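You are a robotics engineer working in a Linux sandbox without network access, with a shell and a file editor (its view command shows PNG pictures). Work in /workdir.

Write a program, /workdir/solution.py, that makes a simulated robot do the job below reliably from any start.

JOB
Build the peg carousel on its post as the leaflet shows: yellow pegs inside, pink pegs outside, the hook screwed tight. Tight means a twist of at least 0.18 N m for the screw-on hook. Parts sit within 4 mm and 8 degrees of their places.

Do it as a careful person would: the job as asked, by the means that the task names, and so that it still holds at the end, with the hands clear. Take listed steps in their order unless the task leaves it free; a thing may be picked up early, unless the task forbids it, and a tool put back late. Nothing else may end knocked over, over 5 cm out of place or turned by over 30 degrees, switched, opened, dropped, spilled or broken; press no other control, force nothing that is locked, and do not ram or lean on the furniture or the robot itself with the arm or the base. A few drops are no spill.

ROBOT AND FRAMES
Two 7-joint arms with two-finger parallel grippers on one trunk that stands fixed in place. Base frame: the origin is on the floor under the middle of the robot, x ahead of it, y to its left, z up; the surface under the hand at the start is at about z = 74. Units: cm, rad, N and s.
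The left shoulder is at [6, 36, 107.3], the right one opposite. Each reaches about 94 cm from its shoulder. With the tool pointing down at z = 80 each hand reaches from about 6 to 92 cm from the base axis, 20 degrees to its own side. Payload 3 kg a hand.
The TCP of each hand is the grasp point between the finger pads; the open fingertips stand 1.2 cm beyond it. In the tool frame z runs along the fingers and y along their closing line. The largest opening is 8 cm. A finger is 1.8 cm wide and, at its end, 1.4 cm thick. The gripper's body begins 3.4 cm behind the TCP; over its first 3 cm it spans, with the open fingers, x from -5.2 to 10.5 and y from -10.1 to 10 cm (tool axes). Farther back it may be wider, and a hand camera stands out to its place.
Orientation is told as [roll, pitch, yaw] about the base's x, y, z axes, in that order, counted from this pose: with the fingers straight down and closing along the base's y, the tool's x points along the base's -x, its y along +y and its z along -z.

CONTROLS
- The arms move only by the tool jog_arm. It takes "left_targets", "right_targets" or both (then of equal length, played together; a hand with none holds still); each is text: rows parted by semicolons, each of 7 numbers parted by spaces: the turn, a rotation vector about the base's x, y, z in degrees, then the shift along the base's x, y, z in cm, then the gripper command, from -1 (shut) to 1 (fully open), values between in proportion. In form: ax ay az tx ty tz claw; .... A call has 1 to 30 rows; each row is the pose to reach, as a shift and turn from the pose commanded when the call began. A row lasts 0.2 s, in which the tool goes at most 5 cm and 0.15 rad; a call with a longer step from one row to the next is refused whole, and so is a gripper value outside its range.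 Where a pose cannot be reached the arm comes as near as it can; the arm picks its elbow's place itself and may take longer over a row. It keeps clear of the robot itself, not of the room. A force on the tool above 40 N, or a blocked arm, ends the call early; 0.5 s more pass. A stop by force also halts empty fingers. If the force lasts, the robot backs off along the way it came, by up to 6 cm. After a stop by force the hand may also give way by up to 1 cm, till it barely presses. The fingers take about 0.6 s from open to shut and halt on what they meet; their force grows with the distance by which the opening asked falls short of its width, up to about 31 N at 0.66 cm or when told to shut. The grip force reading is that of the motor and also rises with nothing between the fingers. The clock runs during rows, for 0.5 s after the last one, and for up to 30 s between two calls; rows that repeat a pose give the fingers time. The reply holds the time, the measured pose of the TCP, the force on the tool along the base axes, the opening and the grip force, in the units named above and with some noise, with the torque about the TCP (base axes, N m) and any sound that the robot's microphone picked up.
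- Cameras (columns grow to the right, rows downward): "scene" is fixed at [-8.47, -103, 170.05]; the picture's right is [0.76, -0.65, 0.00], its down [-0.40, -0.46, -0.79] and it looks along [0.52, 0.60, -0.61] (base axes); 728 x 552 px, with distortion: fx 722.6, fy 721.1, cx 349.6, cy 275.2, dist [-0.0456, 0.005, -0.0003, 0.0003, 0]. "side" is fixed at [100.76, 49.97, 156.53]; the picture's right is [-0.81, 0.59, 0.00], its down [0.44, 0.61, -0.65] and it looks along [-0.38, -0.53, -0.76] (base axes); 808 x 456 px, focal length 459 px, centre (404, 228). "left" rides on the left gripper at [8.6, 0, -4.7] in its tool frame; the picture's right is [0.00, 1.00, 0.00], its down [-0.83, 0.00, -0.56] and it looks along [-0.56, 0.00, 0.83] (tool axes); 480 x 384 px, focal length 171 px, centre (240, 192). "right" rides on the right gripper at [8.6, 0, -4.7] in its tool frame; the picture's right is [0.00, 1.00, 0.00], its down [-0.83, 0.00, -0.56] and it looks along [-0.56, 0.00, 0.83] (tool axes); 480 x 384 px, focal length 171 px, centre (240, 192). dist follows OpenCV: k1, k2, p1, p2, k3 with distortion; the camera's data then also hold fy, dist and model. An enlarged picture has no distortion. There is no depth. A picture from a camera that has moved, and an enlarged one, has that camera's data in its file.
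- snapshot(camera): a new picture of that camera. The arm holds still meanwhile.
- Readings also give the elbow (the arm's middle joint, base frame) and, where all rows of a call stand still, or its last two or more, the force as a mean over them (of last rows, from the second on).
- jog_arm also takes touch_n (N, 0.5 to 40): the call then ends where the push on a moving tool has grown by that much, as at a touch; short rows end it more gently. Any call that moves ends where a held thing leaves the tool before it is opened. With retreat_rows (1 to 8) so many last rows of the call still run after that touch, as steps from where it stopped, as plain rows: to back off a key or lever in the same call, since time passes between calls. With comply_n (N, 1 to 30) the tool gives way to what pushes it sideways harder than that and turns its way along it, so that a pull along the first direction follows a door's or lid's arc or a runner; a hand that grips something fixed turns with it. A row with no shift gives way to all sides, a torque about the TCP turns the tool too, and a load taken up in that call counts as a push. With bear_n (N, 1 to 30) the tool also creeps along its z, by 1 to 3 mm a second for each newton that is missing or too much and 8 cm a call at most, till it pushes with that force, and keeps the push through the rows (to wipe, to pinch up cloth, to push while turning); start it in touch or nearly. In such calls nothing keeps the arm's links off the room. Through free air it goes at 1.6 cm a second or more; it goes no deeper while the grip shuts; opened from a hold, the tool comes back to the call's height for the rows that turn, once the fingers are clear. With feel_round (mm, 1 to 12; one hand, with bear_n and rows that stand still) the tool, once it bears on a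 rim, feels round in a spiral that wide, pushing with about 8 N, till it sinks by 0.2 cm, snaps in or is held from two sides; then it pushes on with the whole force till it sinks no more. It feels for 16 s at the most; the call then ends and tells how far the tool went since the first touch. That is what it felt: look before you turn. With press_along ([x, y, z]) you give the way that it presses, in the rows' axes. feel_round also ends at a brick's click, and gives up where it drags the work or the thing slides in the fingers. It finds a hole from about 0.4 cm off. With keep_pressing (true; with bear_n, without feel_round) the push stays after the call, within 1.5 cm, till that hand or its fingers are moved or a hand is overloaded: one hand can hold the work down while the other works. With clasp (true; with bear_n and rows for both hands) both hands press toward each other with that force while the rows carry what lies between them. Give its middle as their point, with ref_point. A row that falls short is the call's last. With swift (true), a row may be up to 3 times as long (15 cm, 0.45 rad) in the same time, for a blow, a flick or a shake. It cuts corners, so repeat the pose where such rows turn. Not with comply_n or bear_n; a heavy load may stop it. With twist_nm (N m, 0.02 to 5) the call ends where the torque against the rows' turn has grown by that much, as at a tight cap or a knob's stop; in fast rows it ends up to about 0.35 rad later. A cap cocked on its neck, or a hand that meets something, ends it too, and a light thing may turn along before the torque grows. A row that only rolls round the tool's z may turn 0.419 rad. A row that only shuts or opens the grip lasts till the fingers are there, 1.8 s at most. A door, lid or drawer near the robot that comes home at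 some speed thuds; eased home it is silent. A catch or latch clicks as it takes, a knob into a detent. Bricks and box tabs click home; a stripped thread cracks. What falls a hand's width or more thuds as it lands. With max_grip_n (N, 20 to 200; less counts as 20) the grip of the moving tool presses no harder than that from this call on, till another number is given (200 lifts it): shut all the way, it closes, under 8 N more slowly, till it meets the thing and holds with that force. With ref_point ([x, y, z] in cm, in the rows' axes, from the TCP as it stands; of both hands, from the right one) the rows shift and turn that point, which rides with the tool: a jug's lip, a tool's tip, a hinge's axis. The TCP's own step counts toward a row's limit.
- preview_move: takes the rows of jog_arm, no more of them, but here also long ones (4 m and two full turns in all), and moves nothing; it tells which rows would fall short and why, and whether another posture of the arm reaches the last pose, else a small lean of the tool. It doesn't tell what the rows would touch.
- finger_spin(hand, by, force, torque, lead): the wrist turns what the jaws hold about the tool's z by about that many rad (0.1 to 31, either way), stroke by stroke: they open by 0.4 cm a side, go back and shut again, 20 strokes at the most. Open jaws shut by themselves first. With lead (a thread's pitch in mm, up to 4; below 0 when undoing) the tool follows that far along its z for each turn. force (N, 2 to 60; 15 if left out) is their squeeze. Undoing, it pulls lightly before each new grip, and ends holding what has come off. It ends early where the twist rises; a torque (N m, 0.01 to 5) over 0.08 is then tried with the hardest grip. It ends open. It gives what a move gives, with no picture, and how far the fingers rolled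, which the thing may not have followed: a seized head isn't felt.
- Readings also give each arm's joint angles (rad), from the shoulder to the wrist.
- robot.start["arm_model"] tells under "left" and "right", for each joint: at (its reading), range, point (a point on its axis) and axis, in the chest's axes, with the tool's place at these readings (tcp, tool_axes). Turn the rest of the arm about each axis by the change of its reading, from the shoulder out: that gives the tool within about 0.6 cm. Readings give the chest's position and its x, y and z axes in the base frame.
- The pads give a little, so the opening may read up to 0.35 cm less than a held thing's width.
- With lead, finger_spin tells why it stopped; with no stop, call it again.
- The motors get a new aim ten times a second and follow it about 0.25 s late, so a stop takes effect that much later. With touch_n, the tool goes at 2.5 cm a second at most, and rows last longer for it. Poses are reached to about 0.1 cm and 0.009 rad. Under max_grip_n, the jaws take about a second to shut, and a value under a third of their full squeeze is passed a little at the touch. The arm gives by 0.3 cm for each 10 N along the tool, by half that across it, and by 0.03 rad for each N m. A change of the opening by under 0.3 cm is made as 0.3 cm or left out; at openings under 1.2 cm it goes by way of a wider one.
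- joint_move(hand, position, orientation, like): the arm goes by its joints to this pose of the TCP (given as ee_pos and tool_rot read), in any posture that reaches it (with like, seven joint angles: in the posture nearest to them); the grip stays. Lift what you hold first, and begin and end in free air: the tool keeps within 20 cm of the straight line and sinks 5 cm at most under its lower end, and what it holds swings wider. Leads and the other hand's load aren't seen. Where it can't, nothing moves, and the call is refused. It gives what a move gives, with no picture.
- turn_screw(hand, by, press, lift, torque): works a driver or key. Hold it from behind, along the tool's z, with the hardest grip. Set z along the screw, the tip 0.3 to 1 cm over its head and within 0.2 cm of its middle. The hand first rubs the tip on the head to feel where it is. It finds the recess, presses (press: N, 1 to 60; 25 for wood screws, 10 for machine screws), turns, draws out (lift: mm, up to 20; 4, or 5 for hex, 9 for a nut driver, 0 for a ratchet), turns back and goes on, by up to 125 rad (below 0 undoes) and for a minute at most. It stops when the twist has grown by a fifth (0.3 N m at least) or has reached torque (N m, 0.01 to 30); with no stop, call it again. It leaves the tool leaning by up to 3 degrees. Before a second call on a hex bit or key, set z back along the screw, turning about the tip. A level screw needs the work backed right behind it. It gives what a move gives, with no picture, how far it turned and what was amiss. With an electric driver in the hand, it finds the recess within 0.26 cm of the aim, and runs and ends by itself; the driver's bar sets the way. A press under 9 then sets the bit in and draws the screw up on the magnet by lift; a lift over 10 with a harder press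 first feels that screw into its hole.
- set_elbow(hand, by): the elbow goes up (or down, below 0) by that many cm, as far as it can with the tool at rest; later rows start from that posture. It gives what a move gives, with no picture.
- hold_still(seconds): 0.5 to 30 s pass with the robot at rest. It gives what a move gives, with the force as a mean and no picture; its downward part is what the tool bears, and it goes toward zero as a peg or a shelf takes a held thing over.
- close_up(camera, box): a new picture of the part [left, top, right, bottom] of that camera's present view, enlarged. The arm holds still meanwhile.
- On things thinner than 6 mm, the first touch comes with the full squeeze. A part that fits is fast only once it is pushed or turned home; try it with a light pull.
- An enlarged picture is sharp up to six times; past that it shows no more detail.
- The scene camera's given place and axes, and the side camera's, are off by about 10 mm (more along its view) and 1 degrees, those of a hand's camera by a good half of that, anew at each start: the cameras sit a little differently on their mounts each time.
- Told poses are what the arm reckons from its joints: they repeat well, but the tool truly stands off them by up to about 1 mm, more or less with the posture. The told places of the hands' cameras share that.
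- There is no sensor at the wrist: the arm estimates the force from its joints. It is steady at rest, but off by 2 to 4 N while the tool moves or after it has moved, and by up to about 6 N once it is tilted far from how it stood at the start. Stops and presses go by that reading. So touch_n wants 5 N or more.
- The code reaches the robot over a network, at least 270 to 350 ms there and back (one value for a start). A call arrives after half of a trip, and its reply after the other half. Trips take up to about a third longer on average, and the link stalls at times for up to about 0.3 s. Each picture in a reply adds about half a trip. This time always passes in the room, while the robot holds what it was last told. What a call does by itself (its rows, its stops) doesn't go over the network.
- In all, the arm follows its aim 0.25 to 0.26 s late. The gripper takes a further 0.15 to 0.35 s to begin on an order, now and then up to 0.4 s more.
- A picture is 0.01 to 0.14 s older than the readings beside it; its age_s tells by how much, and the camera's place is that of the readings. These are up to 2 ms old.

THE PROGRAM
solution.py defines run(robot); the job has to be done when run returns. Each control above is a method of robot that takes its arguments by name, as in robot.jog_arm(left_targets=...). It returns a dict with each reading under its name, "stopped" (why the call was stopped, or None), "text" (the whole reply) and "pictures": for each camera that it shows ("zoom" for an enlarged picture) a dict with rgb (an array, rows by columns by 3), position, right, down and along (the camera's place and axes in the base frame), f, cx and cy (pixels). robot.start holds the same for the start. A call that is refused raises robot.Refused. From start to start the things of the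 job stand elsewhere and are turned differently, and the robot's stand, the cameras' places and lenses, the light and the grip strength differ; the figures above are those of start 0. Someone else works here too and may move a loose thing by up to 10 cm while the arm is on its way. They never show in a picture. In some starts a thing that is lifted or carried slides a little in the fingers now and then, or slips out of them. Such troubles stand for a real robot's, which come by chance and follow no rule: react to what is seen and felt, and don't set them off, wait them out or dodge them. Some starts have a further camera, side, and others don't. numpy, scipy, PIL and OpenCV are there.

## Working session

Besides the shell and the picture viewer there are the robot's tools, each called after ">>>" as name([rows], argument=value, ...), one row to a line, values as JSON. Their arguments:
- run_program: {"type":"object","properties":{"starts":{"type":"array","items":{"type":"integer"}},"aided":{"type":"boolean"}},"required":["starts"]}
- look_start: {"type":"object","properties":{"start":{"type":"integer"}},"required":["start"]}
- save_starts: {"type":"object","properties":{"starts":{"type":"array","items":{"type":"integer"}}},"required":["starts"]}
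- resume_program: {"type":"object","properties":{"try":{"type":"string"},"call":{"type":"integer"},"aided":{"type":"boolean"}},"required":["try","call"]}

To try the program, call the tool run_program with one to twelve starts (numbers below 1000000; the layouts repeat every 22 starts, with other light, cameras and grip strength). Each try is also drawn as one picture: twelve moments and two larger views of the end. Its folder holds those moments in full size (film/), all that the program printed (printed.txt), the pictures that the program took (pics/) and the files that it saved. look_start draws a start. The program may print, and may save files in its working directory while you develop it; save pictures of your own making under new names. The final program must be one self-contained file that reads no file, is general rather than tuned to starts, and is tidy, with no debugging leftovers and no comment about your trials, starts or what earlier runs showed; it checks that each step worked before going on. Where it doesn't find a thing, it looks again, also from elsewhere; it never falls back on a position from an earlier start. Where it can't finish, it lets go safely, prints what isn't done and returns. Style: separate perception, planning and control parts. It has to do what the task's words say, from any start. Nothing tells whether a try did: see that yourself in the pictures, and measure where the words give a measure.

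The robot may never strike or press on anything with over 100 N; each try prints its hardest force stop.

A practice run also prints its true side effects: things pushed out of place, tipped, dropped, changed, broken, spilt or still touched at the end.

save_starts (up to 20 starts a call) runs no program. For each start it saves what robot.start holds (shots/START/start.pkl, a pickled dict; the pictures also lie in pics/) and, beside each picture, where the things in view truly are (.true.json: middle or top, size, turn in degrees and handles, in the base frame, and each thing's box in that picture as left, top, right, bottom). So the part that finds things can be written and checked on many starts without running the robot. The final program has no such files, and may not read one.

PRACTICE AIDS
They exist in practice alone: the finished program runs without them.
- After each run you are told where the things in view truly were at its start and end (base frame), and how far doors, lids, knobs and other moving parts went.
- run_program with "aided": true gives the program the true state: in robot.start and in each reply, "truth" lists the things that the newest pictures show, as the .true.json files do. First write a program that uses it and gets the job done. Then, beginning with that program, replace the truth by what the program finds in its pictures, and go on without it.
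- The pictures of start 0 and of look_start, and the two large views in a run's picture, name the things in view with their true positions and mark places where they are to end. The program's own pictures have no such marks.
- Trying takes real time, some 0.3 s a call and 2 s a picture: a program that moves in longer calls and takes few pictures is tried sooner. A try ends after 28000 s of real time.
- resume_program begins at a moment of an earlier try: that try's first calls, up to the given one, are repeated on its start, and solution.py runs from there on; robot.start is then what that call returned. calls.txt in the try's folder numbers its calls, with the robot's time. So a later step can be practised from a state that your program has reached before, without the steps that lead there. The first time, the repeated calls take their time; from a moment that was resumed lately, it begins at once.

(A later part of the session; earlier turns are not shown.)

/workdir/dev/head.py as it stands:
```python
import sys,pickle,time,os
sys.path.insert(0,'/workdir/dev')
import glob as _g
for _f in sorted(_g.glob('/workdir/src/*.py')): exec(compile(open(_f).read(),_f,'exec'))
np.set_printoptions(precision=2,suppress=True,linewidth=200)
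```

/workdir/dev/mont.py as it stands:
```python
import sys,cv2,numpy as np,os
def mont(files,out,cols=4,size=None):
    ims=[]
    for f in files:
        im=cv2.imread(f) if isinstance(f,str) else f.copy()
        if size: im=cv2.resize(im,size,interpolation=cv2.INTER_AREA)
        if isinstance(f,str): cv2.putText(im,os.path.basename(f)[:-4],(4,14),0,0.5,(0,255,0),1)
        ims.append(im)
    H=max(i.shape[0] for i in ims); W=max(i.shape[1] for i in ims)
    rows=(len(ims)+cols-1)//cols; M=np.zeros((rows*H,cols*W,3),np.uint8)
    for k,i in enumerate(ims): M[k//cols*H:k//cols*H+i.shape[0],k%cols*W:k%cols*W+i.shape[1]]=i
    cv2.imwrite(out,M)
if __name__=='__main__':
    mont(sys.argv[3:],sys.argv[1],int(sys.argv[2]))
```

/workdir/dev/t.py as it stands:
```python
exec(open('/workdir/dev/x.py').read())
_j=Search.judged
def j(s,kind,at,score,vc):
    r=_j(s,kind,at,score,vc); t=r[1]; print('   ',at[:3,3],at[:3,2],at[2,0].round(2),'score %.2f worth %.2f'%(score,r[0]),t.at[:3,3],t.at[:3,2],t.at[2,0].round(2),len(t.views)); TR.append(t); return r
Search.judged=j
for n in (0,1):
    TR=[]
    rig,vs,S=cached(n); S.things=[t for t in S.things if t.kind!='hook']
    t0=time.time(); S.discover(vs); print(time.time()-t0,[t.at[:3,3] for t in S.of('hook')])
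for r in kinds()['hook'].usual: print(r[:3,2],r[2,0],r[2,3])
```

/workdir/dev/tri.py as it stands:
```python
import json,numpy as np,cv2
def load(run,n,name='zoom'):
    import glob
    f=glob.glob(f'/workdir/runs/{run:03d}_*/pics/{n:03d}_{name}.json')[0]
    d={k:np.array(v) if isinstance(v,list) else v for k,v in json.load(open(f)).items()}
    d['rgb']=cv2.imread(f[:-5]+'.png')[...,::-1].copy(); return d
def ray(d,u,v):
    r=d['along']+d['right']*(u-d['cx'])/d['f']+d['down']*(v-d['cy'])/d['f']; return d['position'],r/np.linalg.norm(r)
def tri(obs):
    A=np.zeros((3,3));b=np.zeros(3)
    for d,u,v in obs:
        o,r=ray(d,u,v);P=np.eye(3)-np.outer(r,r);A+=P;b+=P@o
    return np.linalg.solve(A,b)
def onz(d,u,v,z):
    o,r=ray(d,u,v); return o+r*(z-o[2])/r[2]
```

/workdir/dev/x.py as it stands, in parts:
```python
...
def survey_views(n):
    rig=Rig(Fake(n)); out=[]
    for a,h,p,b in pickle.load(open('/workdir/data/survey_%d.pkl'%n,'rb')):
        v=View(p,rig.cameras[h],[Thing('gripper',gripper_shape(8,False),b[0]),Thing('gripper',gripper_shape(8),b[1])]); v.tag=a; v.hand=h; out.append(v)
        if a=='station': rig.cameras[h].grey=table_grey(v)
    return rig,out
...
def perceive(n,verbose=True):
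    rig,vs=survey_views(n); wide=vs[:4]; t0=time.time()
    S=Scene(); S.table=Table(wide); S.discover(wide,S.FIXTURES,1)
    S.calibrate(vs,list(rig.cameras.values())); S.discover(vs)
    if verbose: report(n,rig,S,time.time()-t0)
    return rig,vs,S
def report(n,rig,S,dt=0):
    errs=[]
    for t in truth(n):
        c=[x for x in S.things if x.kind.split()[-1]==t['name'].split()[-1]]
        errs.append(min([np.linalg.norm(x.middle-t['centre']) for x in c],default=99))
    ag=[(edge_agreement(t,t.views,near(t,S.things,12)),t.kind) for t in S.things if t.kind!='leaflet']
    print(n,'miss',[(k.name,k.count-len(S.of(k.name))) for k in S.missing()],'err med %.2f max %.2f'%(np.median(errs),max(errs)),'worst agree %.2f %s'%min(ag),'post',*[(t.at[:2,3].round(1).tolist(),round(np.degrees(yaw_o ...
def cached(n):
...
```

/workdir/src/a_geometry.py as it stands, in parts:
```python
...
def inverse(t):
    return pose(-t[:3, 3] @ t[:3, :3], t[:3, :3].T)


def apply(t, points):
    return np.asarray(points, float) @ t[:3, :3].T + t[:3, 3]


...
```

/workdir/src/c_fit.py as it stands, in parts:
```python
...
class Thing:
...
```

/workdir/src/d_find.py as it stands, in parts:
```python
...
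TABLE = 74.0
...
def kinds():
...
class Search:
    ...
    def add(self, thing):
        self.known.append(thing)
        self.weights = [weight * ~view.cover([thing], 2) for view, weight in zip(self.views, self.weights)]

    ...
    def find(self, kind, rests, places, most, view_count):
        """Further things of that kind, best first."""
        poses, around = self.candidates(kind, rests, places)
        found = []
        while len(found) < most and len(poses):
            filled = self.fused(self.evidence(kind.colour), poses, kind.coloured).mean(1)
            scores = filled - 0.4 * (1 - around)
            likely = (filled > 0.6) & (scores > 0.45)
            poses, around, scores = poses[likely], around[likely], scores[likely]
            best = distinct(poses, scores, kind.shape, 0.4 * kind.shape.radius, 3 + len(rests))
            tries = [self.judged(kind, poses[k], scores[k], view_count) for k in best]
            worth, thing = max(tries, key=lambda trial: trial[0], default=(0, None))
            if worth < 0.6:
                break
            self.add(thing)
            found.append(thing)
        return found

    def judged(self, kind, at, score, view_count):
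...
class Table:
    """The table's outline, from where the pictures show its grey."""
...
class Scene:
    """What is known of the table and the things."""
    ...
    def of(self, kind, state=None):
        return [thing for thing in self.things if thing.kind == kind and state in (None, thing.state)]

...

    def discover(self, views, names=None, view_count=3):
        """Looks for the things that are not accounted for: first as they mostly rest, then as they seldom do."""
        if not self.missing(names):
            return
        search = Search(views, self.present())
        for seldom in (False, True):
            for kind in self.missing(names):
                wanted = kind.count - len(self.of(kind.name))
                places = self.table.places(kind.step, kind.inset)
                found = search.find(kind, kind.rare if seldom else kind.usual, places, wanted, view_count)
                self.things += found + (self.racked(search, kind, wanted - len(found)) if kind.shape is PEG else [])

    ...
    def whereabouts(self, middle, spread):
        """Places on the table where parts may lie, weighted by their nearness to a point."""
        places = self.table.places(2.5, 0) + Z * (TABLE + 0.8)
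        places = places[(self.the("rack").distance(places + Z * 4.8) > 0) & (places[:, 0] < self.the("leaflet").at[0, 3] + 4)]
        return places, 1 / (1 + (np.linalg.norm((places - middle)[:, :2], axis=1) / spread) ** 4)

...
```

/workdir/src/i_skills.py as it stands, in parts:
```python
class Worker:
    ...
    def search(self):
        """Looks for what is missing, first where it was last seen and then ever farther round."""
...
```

```bash
cd /workdir; python3 - <<'EOF'
import re
p='src/d_find.py'; s=open(p).read()
s=s.replace('''        found = []
        while len(found) < most and len(poses):
''','''        found, failures = [], 0
        while len(found) < most and len(poses) and failures < 3:
''')
s=s.replace('''            if worth < 0.6:
                break
            self.add(thing)
            found.append(thing)
        return found
''','''            if worth > 0.6:
                self.add(thing)
                found.append(thing)
            elif best:
                middles = poses[:, :3, :3] @ kind.shape.middle + poses[:, :3, 3]
                untried = np.linalg.norm(middles[:, None] - middles[best], axis=2).min(1) > 0.5 * kind.shape.radius
                poses, around, failures = poses[untried], around[untried], failures + 1
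        return found
''')
s=s.replace('''                places = self.table.places(kind.step, kind.inset)
                found = search''','''                places = self.open_places(kind.step, kind.inset, search.known)
                found = search''')
s=s.replace('''    def discover(self, views''','''    def open_places(self, step, margin, things):
        """A grid over the table, but for what lies under or behind the leaflet."""
        places = self.table.places(step, margin)
        for leaflet in (thing for thing in things if thing.kind == "leaflet"):
            ahead, aside, _ = apply(inverse(leaflet.at), places).T
            places = places[(ahead < -1.2) | (np.abs(aside) > LEAFLET_WIDTH / 2 + 1.2 + 0.4 * ahead)]
        return places

    def discover(self, views''')
s=s.replace("self.open_places(kind.step, kind.inset, search.known)","self.open_places(kind.step, kind.inset)")
s=s.replace("def open_places(self, step, margin, things):","def open_places(self, step, margin):")
s=s.replace('''for leaflet in (thing for thing in things if thing.kind == "leaflet"):''','''for leaflet in self.of("leaflet"):''')
s=s.replace('''        places = self.table.places(2.5, 0) + Z * (TABLE + 0.8)
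''','''        places = self.open_places(2.5, 0) + Z * (TABLE + 0.8)
''')
open(p,'w').write(s)
EOF
python3 dev/t.py | head -40
```

```text
    [ 50.63 -22.1   76.94] [-0.99  0.   -0.16] 0.99 score 0.76 worth 0.89 [ 50.95 -22.2   76.86] [-0.99  0.04 -0.14] 0.99 3
    [ 50.63 -22.1   76.95] [-0.99  0.   -0.16] -0.99 score 0.76 worth 0.88 [ 50.94 -22.2   76.85] [-0.99  0.04 -0.14] -0.99 3
    [ 50.61 -22.1   76.94] [-0.97  0.   -0.24] 0.69 score 0.73 worth 0.68 [ 50.71 -22.12  76.94] [-0.97  0.   -0.24] 0.65 3
    [ 50.61 -22.1   76.94] [-0.97  0.   -0.24] -0.69 score 0.71 worth 0.69 [ 50.71 -22.14  76.92] [-0.97 -0.   -0.24] -0.7 3
    [ 50.61 -22.1   76.94] [-0.97  0.   -0.24] -0.69 score 0.70 worth 0.69 [ 50.66 -22.13  76.89] [-0.97  0.01 -0.23] -0.67 3
    [ 50.61 -22.1   76.95] [-0.97  0.   -0.24] 0.69 score 0.70 worth 0.67 [ 50.65 -22.15  76.89] [-0.97  0.   -0.22] 0.7 3
    [ 50.56 -22.1   76.9 ] [-0.94  0.   -0.35] 0.0 score 0.66 worth 0.65 [ 50.9  -22.13  76.92] [-0.94  0.01 -0.35] 0.08 3
    [ 50.56 -22.1   76.9 ] [-0.94  0.   -0.35] -0.0 score 0.63 worth 0.65 [ 50.96 -22.13  76.95] [-0.93 -0.   -0.36] 0.02 3
    [ 50.58 -22.01  76.94] [-0.95  0.26 -0.16] 0.99 score 0.63 worth 0.68 [ 50.93 -22.07  76.85] [-0.98  0.1  -0.14] 0.99 3
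    [ 50.56 -22.    76.94] [-0.94  0.25 -0.24] 0.69 score 0.62 worth 0.63 [ 50.89 -22.21  76.94] [-0.96  0.14 -0.24] 0.7 3
    [89.33 -4.55 76.95] [-0.99  0.   -0.16] -0.99 score 0.62 worth 0.42 [89.33 -5.53 76.93] [-0.98  0.11 -0.16] -0.99 3
3.1269962787628174 [array([ 50.95, -22.2 ,  76.86])]
    [ 68.23 -23.85  76.94] [-0.99  0.   -0.16] 0.99 score 0.68 worth 0.88 [ 68.43 -23.69  76.93] [-0.98 -0.1  -0.16] 0.99 3
    [ 68.18 -23.49  76.95] [-0.95 -0.26 -0.16] -0.99 score 0.67 worth 0.85 [ 68.43 -23.69  76.92] [-0.98 -0.11 -0.16] -0.99 3
    [ 68.16 -23.5   76.94] [-0.94 -0.25 -0.24] -0.69 score 0.66 worth 0.68 [ 68.3  -23.62  76.9 ] [-0.95 -0.22 -0.24] -0.7 3
    [ 68.16 -23.5   76.94] [-0.94 -0.25 -0.24] 0.69 score 0.66 worth 0.68 [ 68.3  -23.62  76.91] [-0.95 -0.22 -0.24] 0.71 3
    [ 68.16 -23.5   76.94] [-0.94 -0.25 -0.24] -0.69 score 0.65 worth 0.70 [ 68.24 -23.65  76.9 ] [-0.95 -0.18 -0.24] -0.73 3
    [ 68.16 -23.5   76.95] [-0.94 -0.25 -0.24] 0.69 score 0.63 worth 0.67 [ 68.24 -23.57  76.97] [-0.95 -0.21 -0.24] 0.74 3
    [ 68.21 -23.4   76.94] [-0.97  0.   -0.24] -0.69 score 0.61 worth 0.67 [ 68.59 -23.75  76.93] [-0.97 -0.06 -0.23] -0.69 3
    [ 68.12 -23.51  76.9 ] [-0.9  -0.24 -0.35] -0.0 score 0.61 worth 0.66 [ 68.46 -23.7   76.94] [-0.91 -0.19 -0.36] 0.07 3
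    [ 68.21 -23.4   76.94] [-0.97  0.   -0.24] 0.69 score 0.60 worth 0.69 [ 68.61 -23.8   76.93] [-0.97 -0.05 -0.23] 0.69 3
    [ 68.12 -23.51  76.9 ] [-0.9  -0.24 -0.35] 0.0 score 0.59 worth 0.65 [ 68.42 -23.76  76.88] [-0.93 -0.15 -0.34] -0.15 3
    [ 68.23 -23.4   76.95] [-0.99  0.   -0.16] -0.99 score 0.58 worth 0.82 [ 68.43 -23.69  76.93] [-0.98 -0.1  -0.16] -0.99 3
2.859520673751831 [array([ 68.43, -23.69,  76.93])]
[ 0.99  0.   -0.16] -0.9869066727199272 76.95039739125117
[ 0.97  0.   -0.24] -0.6863323354042077 76.93883350954435
[ 0.94  0.   -0.35] -5.730715247241058e-17 76.89564470175166
[ 0.97  0.   -0.24] 0.6863323354042076 76.9427643493983
[ 0.99  0.   -0.16] 0.9869066727199272 76.94267552150193
[ 0.97  0.   -0.24] 0.6863323354042077 76.94544708716326
[ 0.94  0.   -0.35] 1.7192145741723175e-16 76.89762565399064
[ 0.97 -0.   -0.24] -0.6863323354042075 76.93550842742977
```

```bash
cd /workdir; cat >> dev/x.py <<'EOF'
def refresh(n):
    rig,vs,S=perceive(n); f='/workdir/data/state_%d.pkl'%n; d=pickle.load(open(f,'rb'))
    d['things']=[(t.kind,t.at,t.state) for t in S.things]; d['cams']={h:(c.correction,c.grey) for h,c in rig.cameras.items()}; d['table']=(S.table.low,S.table.high)
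    pickle.dump(d,open(f,'wb')); return rig,vs,S
def cached(n):
    rig,vs=survey_views(n); d=pickle.load(open('/workdir/data/state_%d.pkl'%n,'rb'))
    for h in HANDS: rig.cameras[h].correction=d['cams'][h][0]
    S=Scene(); S.table=Table(vs[:4]); S.things=[Thing(k,kinds()[k].shape,at,kinds()[k].colour) for k,at,_ in d['things']]
    return rig,vs,S
EOF
sed -i "s/round(np.degrees(yaw_of(t.at)),1))/round(float(np.degrees(yaw_of(t.at))),1))/" dev/x.py
python3 -c "
exec(open('/workdir/dev/x.py').read())
refresh(0)" & python3 -c "
exec(open('/workdir/dev/x.py').read())
refresh(1)"; wait
```

```text
1 miss [] err med 0.11 max 0.29 worst agree 0.70 rack post ([68.0, -10.0], 179.9) 53s
0 miss [] err med 0.11 max 0.16 worst agree 0.61 rack post ([62.9, -15.0], -179.9) 55s
```

>>> run_program(starts=[2,3,4,5,6,7,8,9,10,11])

```text
start 2: the program ran to its end; ended at 66 s after 41 calls; force stops 0; side effects: none; picture: runs/022_start2/film.png
truly, at the start (base frame, cm): carousel hub middle [74.0, -2.2, 77.7], turned -57.0 degrees; carousel arm middle [53.3, -19.5, 75.4], turned -147.0 degrees; carousel arm middle [42.5, -19.3, 75.4], turned -85.0 degrees; carousel arm middle [56.0, -37.7, 75.4], turned 92.0 degrees; carousel arm middle [62.5, -37.1, 75.4], turned 96.0 degrees; carousel arm middle [69.1, -29.6, 75.4], turned 97.0 degrees; carousel arm middle [44.4, -3.8, 75.4], turned -138.0 degrees; swivel peg middle [74.7, 23.4, 74.8], turned 8.0 degrees; swivel peg middle [63.5, -8.4, 75.5], turned -113.0 degrees; swivel peg middle [50.4, 26.5, 74.8], turned -170.0 degrees; swivel peg middle [80.9, 27.8, 74.8], turned -67.0 degrees; swivel peg middle [77.2, 12.2, 74.8], turned -161.0 degrees; swivel peg middle [56.7, 15.3, 75.2], turned 2.0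 degrees; swivel peg middle [49.7, 4.0, 74.8], turned -129.0 degrees; swivel peg middle [48.4, 35.1, 74.8], turned -38.0 degrees; swivel peg middle [40.6, 11.2, 74.8], turned 8.0 degrees
truly, at the end (base frame, cm): carousel hub middle [74.0, -2.2, 77.7], turned -57.0 degrees; carousel arm middle [53.3, -19.5, 75.4], turned -147.0 degrees; carousel arm middle [42.5, -19.3, 75.4], turned -85.0 degrees; carousel arm middle [56.0, -37.7, 75.4], turned 92.0 degrees; carousel arm middle [62.5, -37.1, 75.4], turned 96.0 degrees; carousel arm middle [69.1, -29.6, 75.4], turned 97.0 degrees; carousel arm middle [44.4, -3.8, 75.4], turned -138.0 degrees; swivel peg middle [74.7, 23.4, 74.8], turned 8.0 degrees; swivel peg middle [63.5, -8.4, 75.5], turned -113.0 degrees; swivel peg middle [50.4, 26.5, 74.8], turned -170.0 degrees; swivel peg middle [80.9, 27.8, 74.8], turned -67.0 degrees; swivel peg middle [77.2, 12.2, 74.8], turned -161.0 degrees; swivel peg middle [56.7, 15.3, 75.2], turned 2.0 degrees; swivel peg middle [49.7, 4.0, 74.8], turned -129.0 degrees; swivel peg middle [48.4, 35.1, 74.8], turned -38.0 degrees; swivel peg middle [40.6, 11.2, 74.8], turned 8.0 degrees
undone ['1 x hub to mount', '6 x arm to mount', '1 x hook to mount', '6 x yellow peg to mount', '6 x pink peg to mount', 'the hook to screw tight', 'the last check'] real 186 s
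2 miss [('yellow peg', 2)] err med 0.08 max 18.61 worst agree 0.78 rack post ([58.0, -5.0], -0.1) 0s

start 3: the program ran to its end; ended at 74 s after 45 calls; force stops 0; side effects: none; picture: runs/022_start3/film.png
truly, at the start (base frame, cm): carousel hub middle [69.7, -21.7, 77.7], turned 125.0 degrees; carousel arm middle [43.9, -56.0, 75.4], turned 146.0 degrees; carousel arm middle [72.2, -57.1, 75.4], turned -179.0 degrees; carousel arm middle [57.0, -41.1, 75.4], turned -167.0 degrees; carousel arm middle [44.2, -28.1, 75.4], turned 6.0 degrees; carousel arm middle [71.6, -45.4, 75.4], turned 106.0 degrees; carousel arm middle [47.2, -12.2, 75.4], turned -97.0 degrees; swivel peg middle [54.2, -19.2, 75.4], turned -151.0 degrees; swivel peg middle [56.9, -6.3, 74.8], turned 11.0 degrees; swivel peg middle [75.3, 7.4, 74.8], turned -169.0 degrees; swivel peg middle [45.2, -1.1, 74.8], turned 94.0 degrees; swivel peg middle [71.8, -8.3, 74.9], turned -74.0 degrees; swivel peg middle [51.8, -13.7, 74.8], turned 65.0 degrees; swivel peg middle [78.2, -10.5, 74.8], turned -98.0 degrees; swivel peg middle [52.2, 18.6, 74.8], turned -97.0 degrees; swivel peg middle [37.7, -13.5, 74.8], turned 148.0 degrees
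truly, at the end (base frame, cm): carousel hub middle [69.7, -21.7, 77.7], turned 125.0 degrees; carousel arm middle [43.9, -56.0, 75.4], turned 146.0 degrees; carousel arm middle [72.2, -57.1, 75.4], turned -179.0 degrees; carousel arm middle [57.0, -41.1, 75.4], turned -167.0 degrees; carousel arm middle [44.2, -28.1, 75.4], turned 6.0 degrees; carousel arm middle [71.6, -45.4, 75.4], turned 106.0 degrees; carousel arm middle [47.2, -12.2, 75.4], turned -97.0 degrees; swivel peg middle [54.2, -19.2, 75.4], turned -151.0 degrees; swivel peg middle [56.9, -6.3, 74.8], turned 11.0 degrees; swivel peg middle [75.3, 7.4, 74.8], turned -169.0 degrees; swivel peg middle [45.2, -1.1, 74.8], turned 94.0 degrees; swivel peg middle [71.8, -8.3, 74.9], turned -74.0 degrees; swivel peg middle [51.8, -13.7, 74.8], turned 65.0 degrees; swivel peg middle [78.2, -10.5, 74.8], turned -98.0 degrees; swivel peg middle [52.2, 18.6, 74.8], turned -97.0 degrees; swivel peg middle [37.7, -13.5, 74.8], turned 148.0 degrees
undone ['1 x hub to mount', '6 x arm to mount', '1 x hook to mount', '6 x yellow peg to mount', '6 x pink peg to mount', 'the hook to screw tight', 'the last check'] real 205 s
3 miss [] err med 0.14 max 0.46 worst agree 0.69 rack post ([57.9, -25.0], -179.8) 0s

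start 4: the program ran to its end; ended at 73 s after 44 calls; force stops 0; side effects: none; picture: runs/022_start4/film.png
truly, at the start (base frame, cm): carousel hub middle [79.5, 27.6, 77.7], turned 127.0 degrees; carousel arm middle [41.7, -34.4, 75.4], turned 97.0 degrees; carousel arm middle [51.3, -56.7, 75.4], turned -37.0 degrees; carousel arm middle [54.8, -33.1, 75.4], turned 14.0 degrees; carousel arm middle [54.6, -43.9, 75.4], turned 17.0 degrees; carousel arm middle [72.6, -47.7, 75.4], turned -39.0 degrees; carousel arm middle [58.0, -7.3, 75.4], turned 16.0 degrees; swivel peg middle [47.9, 16.0, 74.8], turned 20.0 degrees; swivel peg middle [41.1, 7.4, 74.8], turned 54.0 degrees; swivel peg middle [50.1, -15.6, 74.8], turned 172.0 degrees; swivel peg middle [70.0, -9.0, 74.8], turned -161.0 degrees; swivel peg middle [55.2, 2.9, 74.8], turned 155.0 degrees; swivel peg middle [54.1, 14.9, 74.8], turned 133.0 degrees; swivel peg middle [74.7, -1.1, 74.8], turned -98.0 degrees; swivel peg middle [78.1, -22.7, 74.8], turned 127.0 degrees; swivel peg middle [42.4, -9.2, 74.8], turned 17.0 degrees
truly, at the end (base frame, cm): carousel hub middle [79.5, 27.6, 77.7], turned 127.0 degrees; carousel arm middle [41.7, -34.4, 75.4], turned 97.0 degrees; carousel arm middle [51.3, -56.7, 75.4], turned -37.0 degrees; carousel arm middle [54.8, -33.1, 75.4], turned 14.0 degrees; carousel arm middle [54.6, -43.9, 75.4], turned 17.0 degrees; carousel arm middle [72.6, -47.7, 75.4], turned -39.0 degrees; carousel arm middle [58.0, -7.3, 75.4], turned 16.0 degrees; swivel peg middle [47.9, 16.0, 74.8], turned 20.0 degrees; swivel peg middle [41.1, 7.4, 74.8], turned 54.0 degrees; swivel peg middle [50.1, -15.6, 74.8], turned 172.0 degrees; swivel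 peg middle [70.0, -9.0, 74.8], turned -161.0 degrees; swivel peg middle [55.2, 2.9, 74.8], turned 155.0 degrees; swivel peg middle [54.1, 14.9, 74.8], turned 133.0 degrees; swivel peg middle [74.7, -1.1, 74.8], turned -98.0 degrees; swivel peg middle [78.1, -22.7, 74.8], turned 127.0 degrees; swivel peg middle [42.4, -9.2, 74.8], turned 17.0 degrees
undone ['1 x hub to mount', '6 x arm to mount', '1 x hook to mount', '6 x yellow peg to mount', '6 x pink peg to mount', 'the hook to screw tight', 'the last check'] real 197 s
4 miss [] err med 0.05 max 0.12 worst agree 0.62 rack post ([63.0, -20.0], 180.0) 0s

start 5: the program crashed; ended at 258 s after 220 calls; force stops 0; side effects: none; picture: runs/022_start5/film.png
truly, at the start (base frame, cm): carousel hub middle [38.5, 21.4, 77.7], turned 13.0 degrees; carousel arm middle [46.2, -16.2, 75.4], turned -30.0 degrees; carousel arm middle [51.6, -48.3, 75.4], turned 177.0 degrees; carousel arm middle [62.6, -19.9, 75.4], turned -147.0 degrees; carousel arm middle [39.7, -28.5, 75.4], turned -161.0 degrees; carousel arm middle [66.8, -5.6, 75.4], turned -108.0 degrees; carousel arm middle [41.1, -2.6, 75.4], turned 87.0 degrees; swivel peg middle [42.8, 38.3, 74.8], turned 79.0 degrees; swivel peg middle [70.9, 21.1, 74.8], turned -75.0 degrees; swivel peg middle [70.3, 26.4, 74.8], turned 176.0 degrees; swivel peg middle [49.4, 6.5, 74.8], turned -39.0 degrees; swivel peg middle [55.5, -3.8, 75.8], turned 172.0 degrees; swivel peg middle [55.6, 11.4, 74.8], turned -53.0 degrees; swivel peg middle [63.6, 1.6, 74.8], turned 161.0 degrees; swivel peg middle [60.0, 43.1, 74.8], turned -2.0 degrees; swivel peg middle [48.7, 0.9, 75.8], turned 124.0 degrees
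truly, at the end (base frame, cm): carousel hub middle [38.5, 21.4, 77.7], turned 13.0 degrees; carousel arm middle [46.2, -16.2, 75.4], turned -30.0 degrees; carousel arm middle [51.6, -48.3, 75.4], turned 177.0 degrees; carousel arm middle [62.6, -19.9, 75.4], turned -147.0 degrees; carousel arm middle [39.7, -28.5, 75.4], turned -161.0 degrees; carousel arm middle [66.8, -5.6, 75.4], turned -108.0 degrees; carousel arm middle [41.1, -2.6, 75.4], turned 87.0 degrees; swivel peg middle [42.8, 38.3, 74.8], turned 79.0 degrees; swivel peg middle [70.9, 21.1, 74.8], turned -75.0 degrees; swivel peg middle [70.3, 26.4, 74.8], turned 176.0 degrees; swivel peg middle [49.4, 6.5, 74.8], turned -39.0 degrees; swivel peg middle [55.5, -3.8, 75.8], turned 172.0 degrees; swivel peg middle [55.6, 11.4, 74.8], turned -53.0 degrees; swivel peg middle [63.6, 1.6, 74.8], turned 161.0 degrees; swivel peg middle [60.0, 43.1, 74.8], turned -2.0 degrees; swivel peg middle [48.7, 0.9, 75.8], turned 124.0 degrees
Trying again: the post, the rack and the leaflet can't all be found.
Trying again: the post, the rack and the leaflet can't all be found.
Trying again: the post, the rack and the leaflet can't all be found.
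Trying again: the post, the rack and the leaflet can't all be found.
Trying again: the post, the rack and the leaflet can't all be found.
Trying again: the post, the rack and the leaflet can't all be found.
Trying again: the post, the rack and the leaflet can't all be found.
Trying again: the post, the rack and the leaflet can't all be found.
Trying again: the post, the rack and the leaflet can't all be found.
Trying again: the post, the rack and the leaflet can't all be found.
Trying again: the post, the rack and the leaflet can't all be found.
Trying again: the post, the rack and the leaflet can't all be found.
undone ['1 x hub to mount', '6 x arm to mount', '1 x hook to mount', '6 x yellow peg to mount', '6 x pink peg to mount', 'the hook to screw tight', 'the last check'] real 171 s
Traceback (most recent call last):
  File "solution.py", line 10, in run
    pickle.dump([('station' if i in(2,3) else 'x','left' if v.camera is rig.cameras['left'] else 'right',dict(rgb=v.rgb,position=v.told[:3,3],right=v.told[:3,0],down=v.told[:3,1],along=v.told[:3,2],f=v.f,cx=v.centre[0],cy=v.centre[1]),[b.at for b in v.blockers]) for i,v in enumerate(VS)],open('/workdir/data/survey_%d.pkl'%n,'wb'))
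                                                                                                                                                                                                                                                                                            ^^
NameError: name 'VS' is not defined

start 6: the program ran to its end; ended at 68 s after 41 calls; force stops 0; side effects: none; picture: runs/022_start6/film.png
truly, at the start (base frame, cm): carousel hub middle [50.3, 4.0, 77.7], turned -78.0 degrees; carousel arm middle [45.9, -44.6, 75.4], turned 85.0 degrees; carousel arm middle [54.6, -45.8, 75.4], turned -112.0 degrees; carousel arm middle [50.3, -29.6, 75.4], turned 142.0 degrees; carousel arm middle [81.4, -26.4, 75.4], turned 60.0 degrees; carousel arm middle [69.5, -34.4, 75.4], turned -50.0 degrees; carousel arm middle [49.3, -18.1, 75.4], turned 6.0 degrees; swivel peg middle [55.7, 18.1, 74.8], turned 3.0 degrees; swivel peg middle [74.0, -5.5, 74.8], turned -30.0 degrees; swivel peg middle [48.2, 14.2, 74.8], turned -111.0 degrees; swivel peg middle [67.0, 20.1, 74.8], turned 119.0 degrees; swivel peg middle [61.8, -3.0, 74.8], turned 170.0 degrees; swivel peg middle [50.2, 16.6, 74.8], turned 47.0 degrees; swivel peg middle [61.0, 10.0, 78.4], turned -90.0 degrees; swivel peg middle [57.5, -6.7, 74.8], turned -63.0 degrees; swivel peg middle [78.6, -8.7, 74.8], turned -81.0 degrees
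truly, at the end (base frame, cm): carousel hub middle [50.3, 4.0, 77.7], turned -78.0 degrees; carousel arm middle [45.9, -44.6, 75.4], turned 85.0 degrees; carousel arm middle [54.6, -45.8, 75.4], turned -112.0 degrees; carousel arm middle [50.3, -29.6, 75.4], turned 142.0 degrees; carousel arm middle [81.4, -26.4, 75.4], turned 60.0 degrees; carousel arm middle [69.5, -34.4, 75.4], turned -50.0 degrees; carousel arm middle [49.3, -18.1, 75.4], turned 6.0 degrees; swivel peg middle [55.7, 18.1, 74.8], turned 3.0 degrees; swivel peg middle [74.0, -5.5, 74.8], turned -30.0 degrees; swivel peg middle [48.2, 14.2, 74.8], turned -111.0 degrees; swivel peg middle [67.0, 20.1, 74.8], turned 119.0 degrees; swivel peg middle [61.8, -3.0, 74.8], turned 170.0 degrees; swivel peg middle [50.2, 16.6, 74.8], turned 47.0 degrees; swivel peg middle [61.0, 10.0, 78.4], turned -90.0 degrees; swivel peg middle [57.5, -6.7, 74.8], turned -63.0 degrees; swivel peg middle [78.6, -8.7, 74.8], turned -81.0 degrees
undone ['1 x hub to mount', '6 x arm to mount', '1 x hook to mount', '6 x yellow peg to mount', '6 x pink peg to mount', 'the hook to screw tight', 'the last check'] real 211 s
6 miss [('pink peg', 1)] err med 0.09 max 0.13 worst agree 0.68 rack post ([63.0, -20.0], -179.8) 0s

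start 7: the program ran to its end; ended at 70 s after 41 calls; force stops 0; side effects: none; picture: runs/022_start7/film.png
truly, at the start (base frame, cm): carousel hub middle [50.3, 9.7, 77.7], turned -155.0 degrees; carousel arm middle [66.9, -47.0, 75.4], turned 52.0 degrees; carousel arm middle [49.2, -31.1, 75.4], turned -23.0 degrees; carousel arm middle [49.4, -55.8, 75.4], turned 83.0 degrees; carousel arm middle [66.6, -30.3, 75.4], turned 78.0 degrees; carousel arm middle [78.3, -26.0, 75.4], turned -89.0 degrees; carousel arm middle [48.9, -17.1, 75.4], turned 177.0 degrees; swivel peg middle [59.1, 28.7, 74.8], turned -130.0 degrees; swivel peg middle [76.9, -11.3, 74.8], turned -83.0 degrees; swivel peg middle [75.3, 30.7, 74.8], turned -38.0 degrees; swivel peg middle [65.1, 3.4, 74.8], turned -41.0 degrees; swivel peg middle [60.6, -3.7, 74.8], turned -109.0 degrees; swivel peg middle [67.6, 28.6, 74.8], turned -140.0 degrees; swivel peg middle [72.2, -14.9, 74.8], turned -142.0 degrees; swivel peg middle [77.2, 1.9, 74.8], turned 167.0 degrees; swivel peg middle [66.3, -17.8, 75.9], turned 160.0 degrees
truly, at the end (base frame, cm): carousel hub middle [50.3, 9.7, 77.7], turned -155.0 degrees; carousel arm middle [66.9, -47.0, 75.4], turned 52.0 degrees; carousel arm middle [49.2, -31.1, 75.4], turned -23.0 degrees; carousel arm middle [49.4, -55.8, 75.4], turned 83.0 degrees; carousel arm middle [66.6, -30.3, 75.4], turned 78.0 degrees; carousel arm middle [78.3, -26.0, 75.4], turned -89.0 degrees; carousel arm middle [48.9, -17.1, 75.4], turned 177.0 degrees; swivel peg middle [59.1, 28.7, 74.8], turned -130.0 degrees; swivel peg middle [76.9, -11.3, 74.8], turned -83.0 degrees; swivel peg middle [75.3, 30.7, 74.8], turned -38.0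 degrees; swivel peg middle [65.1, 3.4, 74.8], turned -41.0 degrees; swivel peg middle [60.6, -3.7, 74.8], turned -109.0 degrees; swivel peg middle [67.6, 28.6, 74.8], turned -140.0 degrees; swivel peg middle [72.2, -14.9, 74.8], turned -142.0 degrees; swivel peg middle [77.2, 1.9, 74.8], turned 167.0 degrees; swivel peg middle [66.3, -17.8, 75.9], turned 160.0 degrees
undone ['1 x hub to mount', '6 x arm to mount', '1 x hook to mount', '6 x yellow peg to mount', '6 x pink peg to mount', 'the hook to screw tight', 'the last check'] real 220 s
7 miss [('pink peg', 1)] err med 0.12 max 6.71 worst agree 0.62 rack post ([63.0, -15.0], -179.7) 0s

start 8: the program ran to its end; ended at 67 s after 41 calls; force stops 0; side effects: none; picture: runs/022_start8/film.png
truly, at the start (base frame, cm): carousel hub middle [54.7, 11.5, 77.7], turned 141.0 degrees; carousel arm middle [61.9, -33.1, 75.4], turned 139.0 degrees; carousel arm middle [53.8, -48.6, 75.4], turned 67.0 degrees; carousel arm middle [87.0, -41.2, 75.4], turned -90.0 degrees; carousel arm middle [54.4, -20.9, 75.4], turned -152.0 degrees; carousel arm middle [85.9, -12.6, 75.4], turned -86.0 degrees; carousel arm middle [60.3, -5.9, 75.4], turned -112.0 degrees; swivel peg middle [74.3, -0.3, 74.9], turned 74.0 degrees; swivel peg middle [79.6, 28.5, 74.8], turned 84.0 degrees; swivel peg middle [62.4, 25.3, 74.8], turned -143.0 degrees; swivel peg middle [88.8, 7.1, 74.8], turned 5.0 degrees; swivel peg middle [76.1, -8.9, 74.8], turned 89.0 degrees; swivel peg middle [68.2, -1.7, 74.8], turned 26.0 degrees; swivel peg middle [75.4, 25.2, 75.7], turned -4.0 degrees; swivel peg middle [73.4, -10.7, 74.9], turned -117.0 degrees; swivel peg middle [46.1, -4.6, 74.7], turned 80.0 degrees
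truly, at the end (base frame, cm): carousel hub middle [54.7, 11.5, 77.7], turned 141.0 degrees; carousel arm middle [61.9, -33.1, 75.4], turned 139.0 degrees; carousel arm middle [53.8, -48.6, 75.4], turned 67.0 degrees; carousel arm middle [87.0, -41.2, 75.4], turned -90.0 degrees; carousel arm middle [54.4, -20.9, 75.4], turned -152.0 degrees; carousel arm middle [85.9, -12.6, 75.4], turned -86.0 degrees; carousel arm middle [60.3, -5.9, 75.4], turned -112.0 degrees; swivel peg middle [74.3, -0.3, 74.9], turned 74.0 degrees; swivel peg middle [79.6, 28.5, 74.8], turned 84.0 degrees; swivel peg middle [62.4, 25.3, 74.8], turned -143.0 degrees; swivel peg middle [88.8, 7.1, 74.8], turned 5.0 degrees; swivel peg middle [76.1, -8.9, 74.8], turned 89.0 degrees; swivel peg middle [68.2, -1.7, 74.8], turned 26.0 degrees; swivel peg middle [75.4, 25.2, 75.7], turned -4.0 degrees; swivel peg middle [73.4, -10.7, 74.9], turned -117.0 degrees; swivel peg middle [46.1, -4.6, 74.7], turned 80.0 degrees
undone ['1 x hub to mount', '6 x arm to mount', '1 x hook to mount', '6 x yellow peg to mount', '6 x pink peg to mount', 'the hook to screw tight', 'the last check'] real 203 s
8 miss [] err med 0.16 max 0.54 worst agree 0.68 rack post ([67.9, -15.1], -180.0) 0s

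start 9: the program crashed; ended at 258 s after 220 calls; force stops 0; side effects: none; picture: runs/022_start9/film.png
truly, at the start (base frame, cm): carousel hub middle [60.1, -11.9, 77.7], turned 162.0 degrees; carousel arm middle [35.0, -22.7, 75.4], turned 68.0 degrees; carousel arm middle [72.8, -15.5, 75.4], turned 62.0 degrees; carousel arm middle [44.9, -32.8, 75.4], turned -84.0 degrees; carousel arm middle [67.4, -32.3, 75.4], turned -166.0 degrees; carousel arm middle [50.2, -55.5, 75.4], turned 123.0 degrees; carousel arm middle [37.9, -7.4, 75.4], turned -97.0 degrees; swivel peg middle [56.3, 29.4, 74.8], turned 79.0 degrees; swivel peg middle [40.3, 22.8, 74.8], turned -76.0 degrees; swivel peg middle [69.6, 2.3, 74.8], turned 31.0 degrees; swivel peg middle [38.4, 18.4, 74.8], turned -65.0 degrees; swivel peg middle [52.6, 34.5, 74.8], turned 78.0 degrees; swivel peg middle [35.5, 11.0, 74.8], turned 98.0 degrees; swivel peg middle [48.2, 8.5, 74.8], turned 61.0 degrees; swivel peg middle [71.9, 8.0, 74.8], turned 73.0 degrees; swivel peg middle [71.2, 33.4, 74.8], turned 8.0 degrees
truly, at the end (base frame, cm): carousel hub middle [60.1, -11.9, 77.7], turned 162.0 degrees; carousel arm middle [35.0, -22.7, 75.4], turned 68.0 degrees; carousel arm middle [72.8, -15.5, 75.4], turned 62.0 degrees; carousel arm middle [44.9, -32.8, 75.4], turned -84.0 degrees; carousel arm middle [67.4, -32.3, 75.4], turned -166.0 degrees; carousel arm middle [50.2, -55.5, 75.4], turned 123.0 degrees; carousel arm middle [37.9, -7.4, 75.4], turned -97.0 degrees; swivel peg middle [56.3, 29.4, 74.8], turned 79.0 degrees; swivel peg middle [40.3, 22.8, 74.8], turned -76.0 degrees; swivel peg middle [69.6, 2.3, 74.8], turned 31.0 degrees; swivel peg middle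 [38.4, 18.4, 74.8], turned -65.0 degrees; swivel peg middle [52.6, 34.5, 74.8], turned 78.0 degrees; swivel peg middle [35.5, 11.0, 74.8], turned 98.0 degrees; swivel peg middle [48.2, 8.5, 74.8], turned 61.0 degrees; swivel peg middle [71.9, 8.0, 74.8], turned 73.0 degrees; swivel peg middle [69.3, 18.9, 74.8], turned 179.0 degrees
Trying again: the post, the rack and the leaflet can't all be found.
Trying again: the post, the rack and the leaflet can't all be found.
Trying again: the post, the rack and the leaflet can't all be found.
Trying again: the post, the rack and the leaflet can't all be found.
Trying again: the post, the rack and the leaflet can't all be found.
Trying again: the post, the rack and the leaflet can't all be found.
Trying again: the post, the rack and the leaflet can't all be found.
Trying again: the post, the rack and the leaflet can't all be found.
Trying again: the post, the rack and the leaflet can't all be found.
Trying again: the post, the rack and the leaflet can't all be found.
Trying again: the post, the rack and the leaflet can't all be found.
Trying again: the post, the rack and the leaflet can't all be found.
undone ['1 x hub to mount', '6 x arm to mount', '1 x hook to mount', '6 x yellow peg to mount', '6 x pink peg to mount', 'the hook to screw tight', 'the last check'] real 178 s
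Traceback (most recent call last):
  File "solution.py", line 10, in run
    pickle.dump([('station' if i in(2,3) else 'x','left' if v.camera is rig.cameras['left'] else 'right',dict(rgb=v.rgb,position=v.told[:3,3],right=v.told[:3,0],down=v.told[:3,1],along=v.told[:3,2],f=v.f,cx=v.centre[0],cy=v.centre[1]),[b.at for b in v.blockers]) for i,v in enumerate(VS)],open('/workdir/data/survey_%d.pkl'%n,'wb'))
                                                                                                                                                                                                                                                                                            ^^
NameError: name 'VS' is not defined

start 10: the program crashed; ended at 266 s after 220 calls; force stops 0; side effects: none; picture: runs/022_start10/film.png
truly, at the start (base frame, cm): carousel hub middle [55.3, -8.9, 77.7], turned -6.0 degrees; carousel arm middle [27.1, -35.9, 75.4], turned 49.0 degrees; carousel arm middle [33.3, -60.5, 75.4], turned 152.0 degrees; carousel arm middle [48.5, -43.8, 75.4], turned -99.0 degrees; carousel arm middle [54.4, -22.8, 75.4], turned -116.0 degrees; carousel arm middle [36.3, -33.1, 75.4], turned -96.0 degrees; carousel arm middle [26.4, -20.4, 75.4], turned -88.0 degrees; swivel peg middle [23.5, -1.7, 74.8], turned -53.0 degrees; swivel peg middle [64.7, 19.5, 74.8], turned 4.0 degrees; swivel peg middle [27.0, -8.9, 74.8], turned -130.0 degrees; swivel peg middle [44.2, 24.6, 74.8], turned -81.0 degrees; swivel peg middle [31.4, 14.6, 74.8], turned 90.0 degrees; swivel peg middle [35.5, -1.7, 74.8], turned -159.0 degrees; swivel peg middle [59.6, 4.9, 74.8], turned 174.0 degrees; swivel peg middle [32.1, -9.9, 74.8], turned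 -40.0 degrees; swivel peg middle [39.1, -9.9, 74.8], turned 65.0 degrees
truly, at the end (base frame, cm): carousel hub middle [55.3, -8.9, 77.7], turned -6.0 degrees; carousel arm middle [27.1, -35.9, 75.4], turned 49.0 degrees; carousel arm middle [33.3, -60.5, 75.4], turned 152.0 degrees; carousel arm middle [48.5, -43.8, 75.4], turned -99.0 degrees; carousel arm middle [54.4, -22.8, 75.4], turned -116.0 degrees; carousel arm middle [36.3, -33.1, 75.4], turned -96.0 degrees; carousel arm middle [26.4, -20.4, 75.4], turned -88.0 degrees; swivel peg middle [23.5, -1.7, 74.8], turned -53.0 degrees; swivel peg middle [64.7, 19.5, 74.8], turned 4.0 degrees; swivel peg middle [27.0, -8.9, 74.8], turned -130.0 degrees; swivel peg middle [44.2, 24.6, 74.8], turned -81.0 degrees; swivel peg middle [31.4, 14.6, 74.8], turned 90.0 degrees; swivel peg middle [35.5, -1.7, 74.8], turned -159.0 degrees; swivel peg middle [59.6, 4.9, 74.8], turned 174.0 degrees; swivel peg middle [32.1, -9.9, 74.8], turned -40.0 degrees; swivel peg middle [39.1, -9.9, 74.8], turned 65.0 degrees
Trying again: the post, the rack and the leaflet can't all be found.
Trying again: the post, the rack and the leaflet can't all be found.
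Trying again: the post, the rack and the leaflet can't all be found.
Trying again: the post, the rack and the leaflet can't all be found.
Trying again: the post, the rack and the leaflet can't all be found.
Trying again: the post, the rack and the leaflet can't all be found.
Trying again: the post, the rack and the leaflet can't all be found.
Trying again: the post, the rack and the leaflet can't all be found.
Trying again: the post, the rack and the leaflet can't all be found.
Trying again: the post, the rack and the leaflet can't all be found.
Trying again: the post, the rack and the leaflet can't all be found.
Trying again: the post, the rack and the leaflet can't all be found.
undone ['1 x hub to mount', '6 x arm to mount', '1 x hook to mount', '6 x yellow peg to mount', '6 x pink peg to mount', 'the hook to screw tight', 'the last check'] real 173 s
Traceback (most recent call last):
  File "solution.py", line 10, in run
    pickle.dump([('station' if i in(2,3) else 'x','left' if v.camera is rig.cameras['left'] else 'right',dict(rgb=v.rgb,position=v.told[:3,3],right=v.told[:3,0],down=v.told[:3,1],along=v.told[:3,2],f=v.f,cx=v.centre[0],cy=v.centre[1]),[b.at for b in v.blockers]) for i,v in enumerate(VS)],open('/workdir/data/survey_%d.pkl'%n,'wb'))
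                                                                                                                                                                                                                                                                                            ^^
NameError: name 'VS' is not defined

start 11: the program ran to its end; ended at 66 s after 43 calls; force stops 0; side effects: none; picture: runs/022_start11/film.png
truly, at the start (base frame, cm): carousel hub middle [47.6, 6.9, 77.7], turned -180.0 degrees; carousel arm middle [47.1, -28.9, 75.4], turned 145.0 degrees; carousel arm middle [67.1, -58.3, 75.4], turned -114.0 degrees; carousel arm middle [44.6, -41.8, 75.4], turned 162.0 degrees; carousel arm middle [62.2, -33.7, 75.4], turned -167.0 degrees; carousel arm middle [67.9, -42.0, 75.4], turned 171.0 degrees; carousel arm middle [44.9, -6.7, 75.4], turned -162.0 degrees; swivel peg middle [79.3, 10.4, 74.8], turned 35.0 degrees; swivel peg middle [38.5, 0.9, 74.8], turned -134.0 degrees; swivel peg middle [71.4, -14.3, 74.8], turned 28.0 degrees; swivel peg middle [75.7, -0.1, 74.8], turned -25.0 degrees; swivel peg middle [67.1, -27.9, 74.8], turned 93.0 degrees; swivel peg middle [63.0, -25.7, 74.9], turned -112.0 degrees; swivel peg middle [57.3, -5.1, 74.8], turned 168.0 degrees; swivel peg middle [70.7, -19.8, 74.8], turned 60.0 degrees; swivel peg middle [70.2, -4.3, 74.8], turned 48.0 degrees
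truly, at the end (base frame, cm): carousel hub middle [47.6, 6.9, 77.7], turned -180.0 degrees; carousel arm middle [47.1, -28.9, 75.4], turned 145.0 degrees; carousel arm middle [67.1, -58.3, 75.4], turned -114.0 degrees; carousel arm middle [44.6, -41.8, 75.4], turned 162.0 degrees; carousel arm middle [62.2, -33.7, 75.4], turned -167.0 degrees; carousel arm middle [67.9, -42.0, 75.4], turned 171.0 degrees; carousel arm middle [44.9, -6.7, 75.4], turned -162.0 degrees; swivel peg middle [79.3, 10.4, 74.8], turned 35.0 degrees; swivel peg middle [38.5, 0.9, 74.8], turned -134.0 degrees; swivel peg middle [71.4, -14.3, 74.8], turned 28.0 degrees; swivel peg middle [75.7, -0.1, 74.8], turned -25.0 degrees; swivel peg middle [67.1, -27.9, 74.8], turned 93.0 degrees; swivel peg middle [63.0, -25.7, 74.9], turned -112.0 degrees; swivel peg middle [57.3, -5.1, 74.8], turned 168.0 degrees; swivel peg middle [70.7, -19.8, 74.8], turned 60.0 degrees; swivel peg middle [70.2, -4.3, 74.8], turned 48.0 degrees
undone ['1 x hub to mount', '6 x arm to mount', '1 x hook to mount', '6 x yellow peg to mount', '6 x pink peg to mount', 'the hook to screw tight', 'the last check'] real 194 s
11 miss [] err med 0.13 max 0.20 worst agree 0.67 rack post ([58.0, -19.9], -179.7) 0s
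```

```bash
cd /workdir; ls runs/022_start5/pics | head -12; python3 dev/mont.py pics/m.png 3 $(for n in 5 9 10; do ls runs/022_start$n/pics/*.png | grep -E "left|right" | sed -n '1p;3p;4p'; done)
```

```text
000_left.json
000_left.png
000_right.json
000_right.png
000_scene.json
000_scene.png
000_side.json
000_side.png
006_left.json
006_left.png
007_right.json
007_right.png
```

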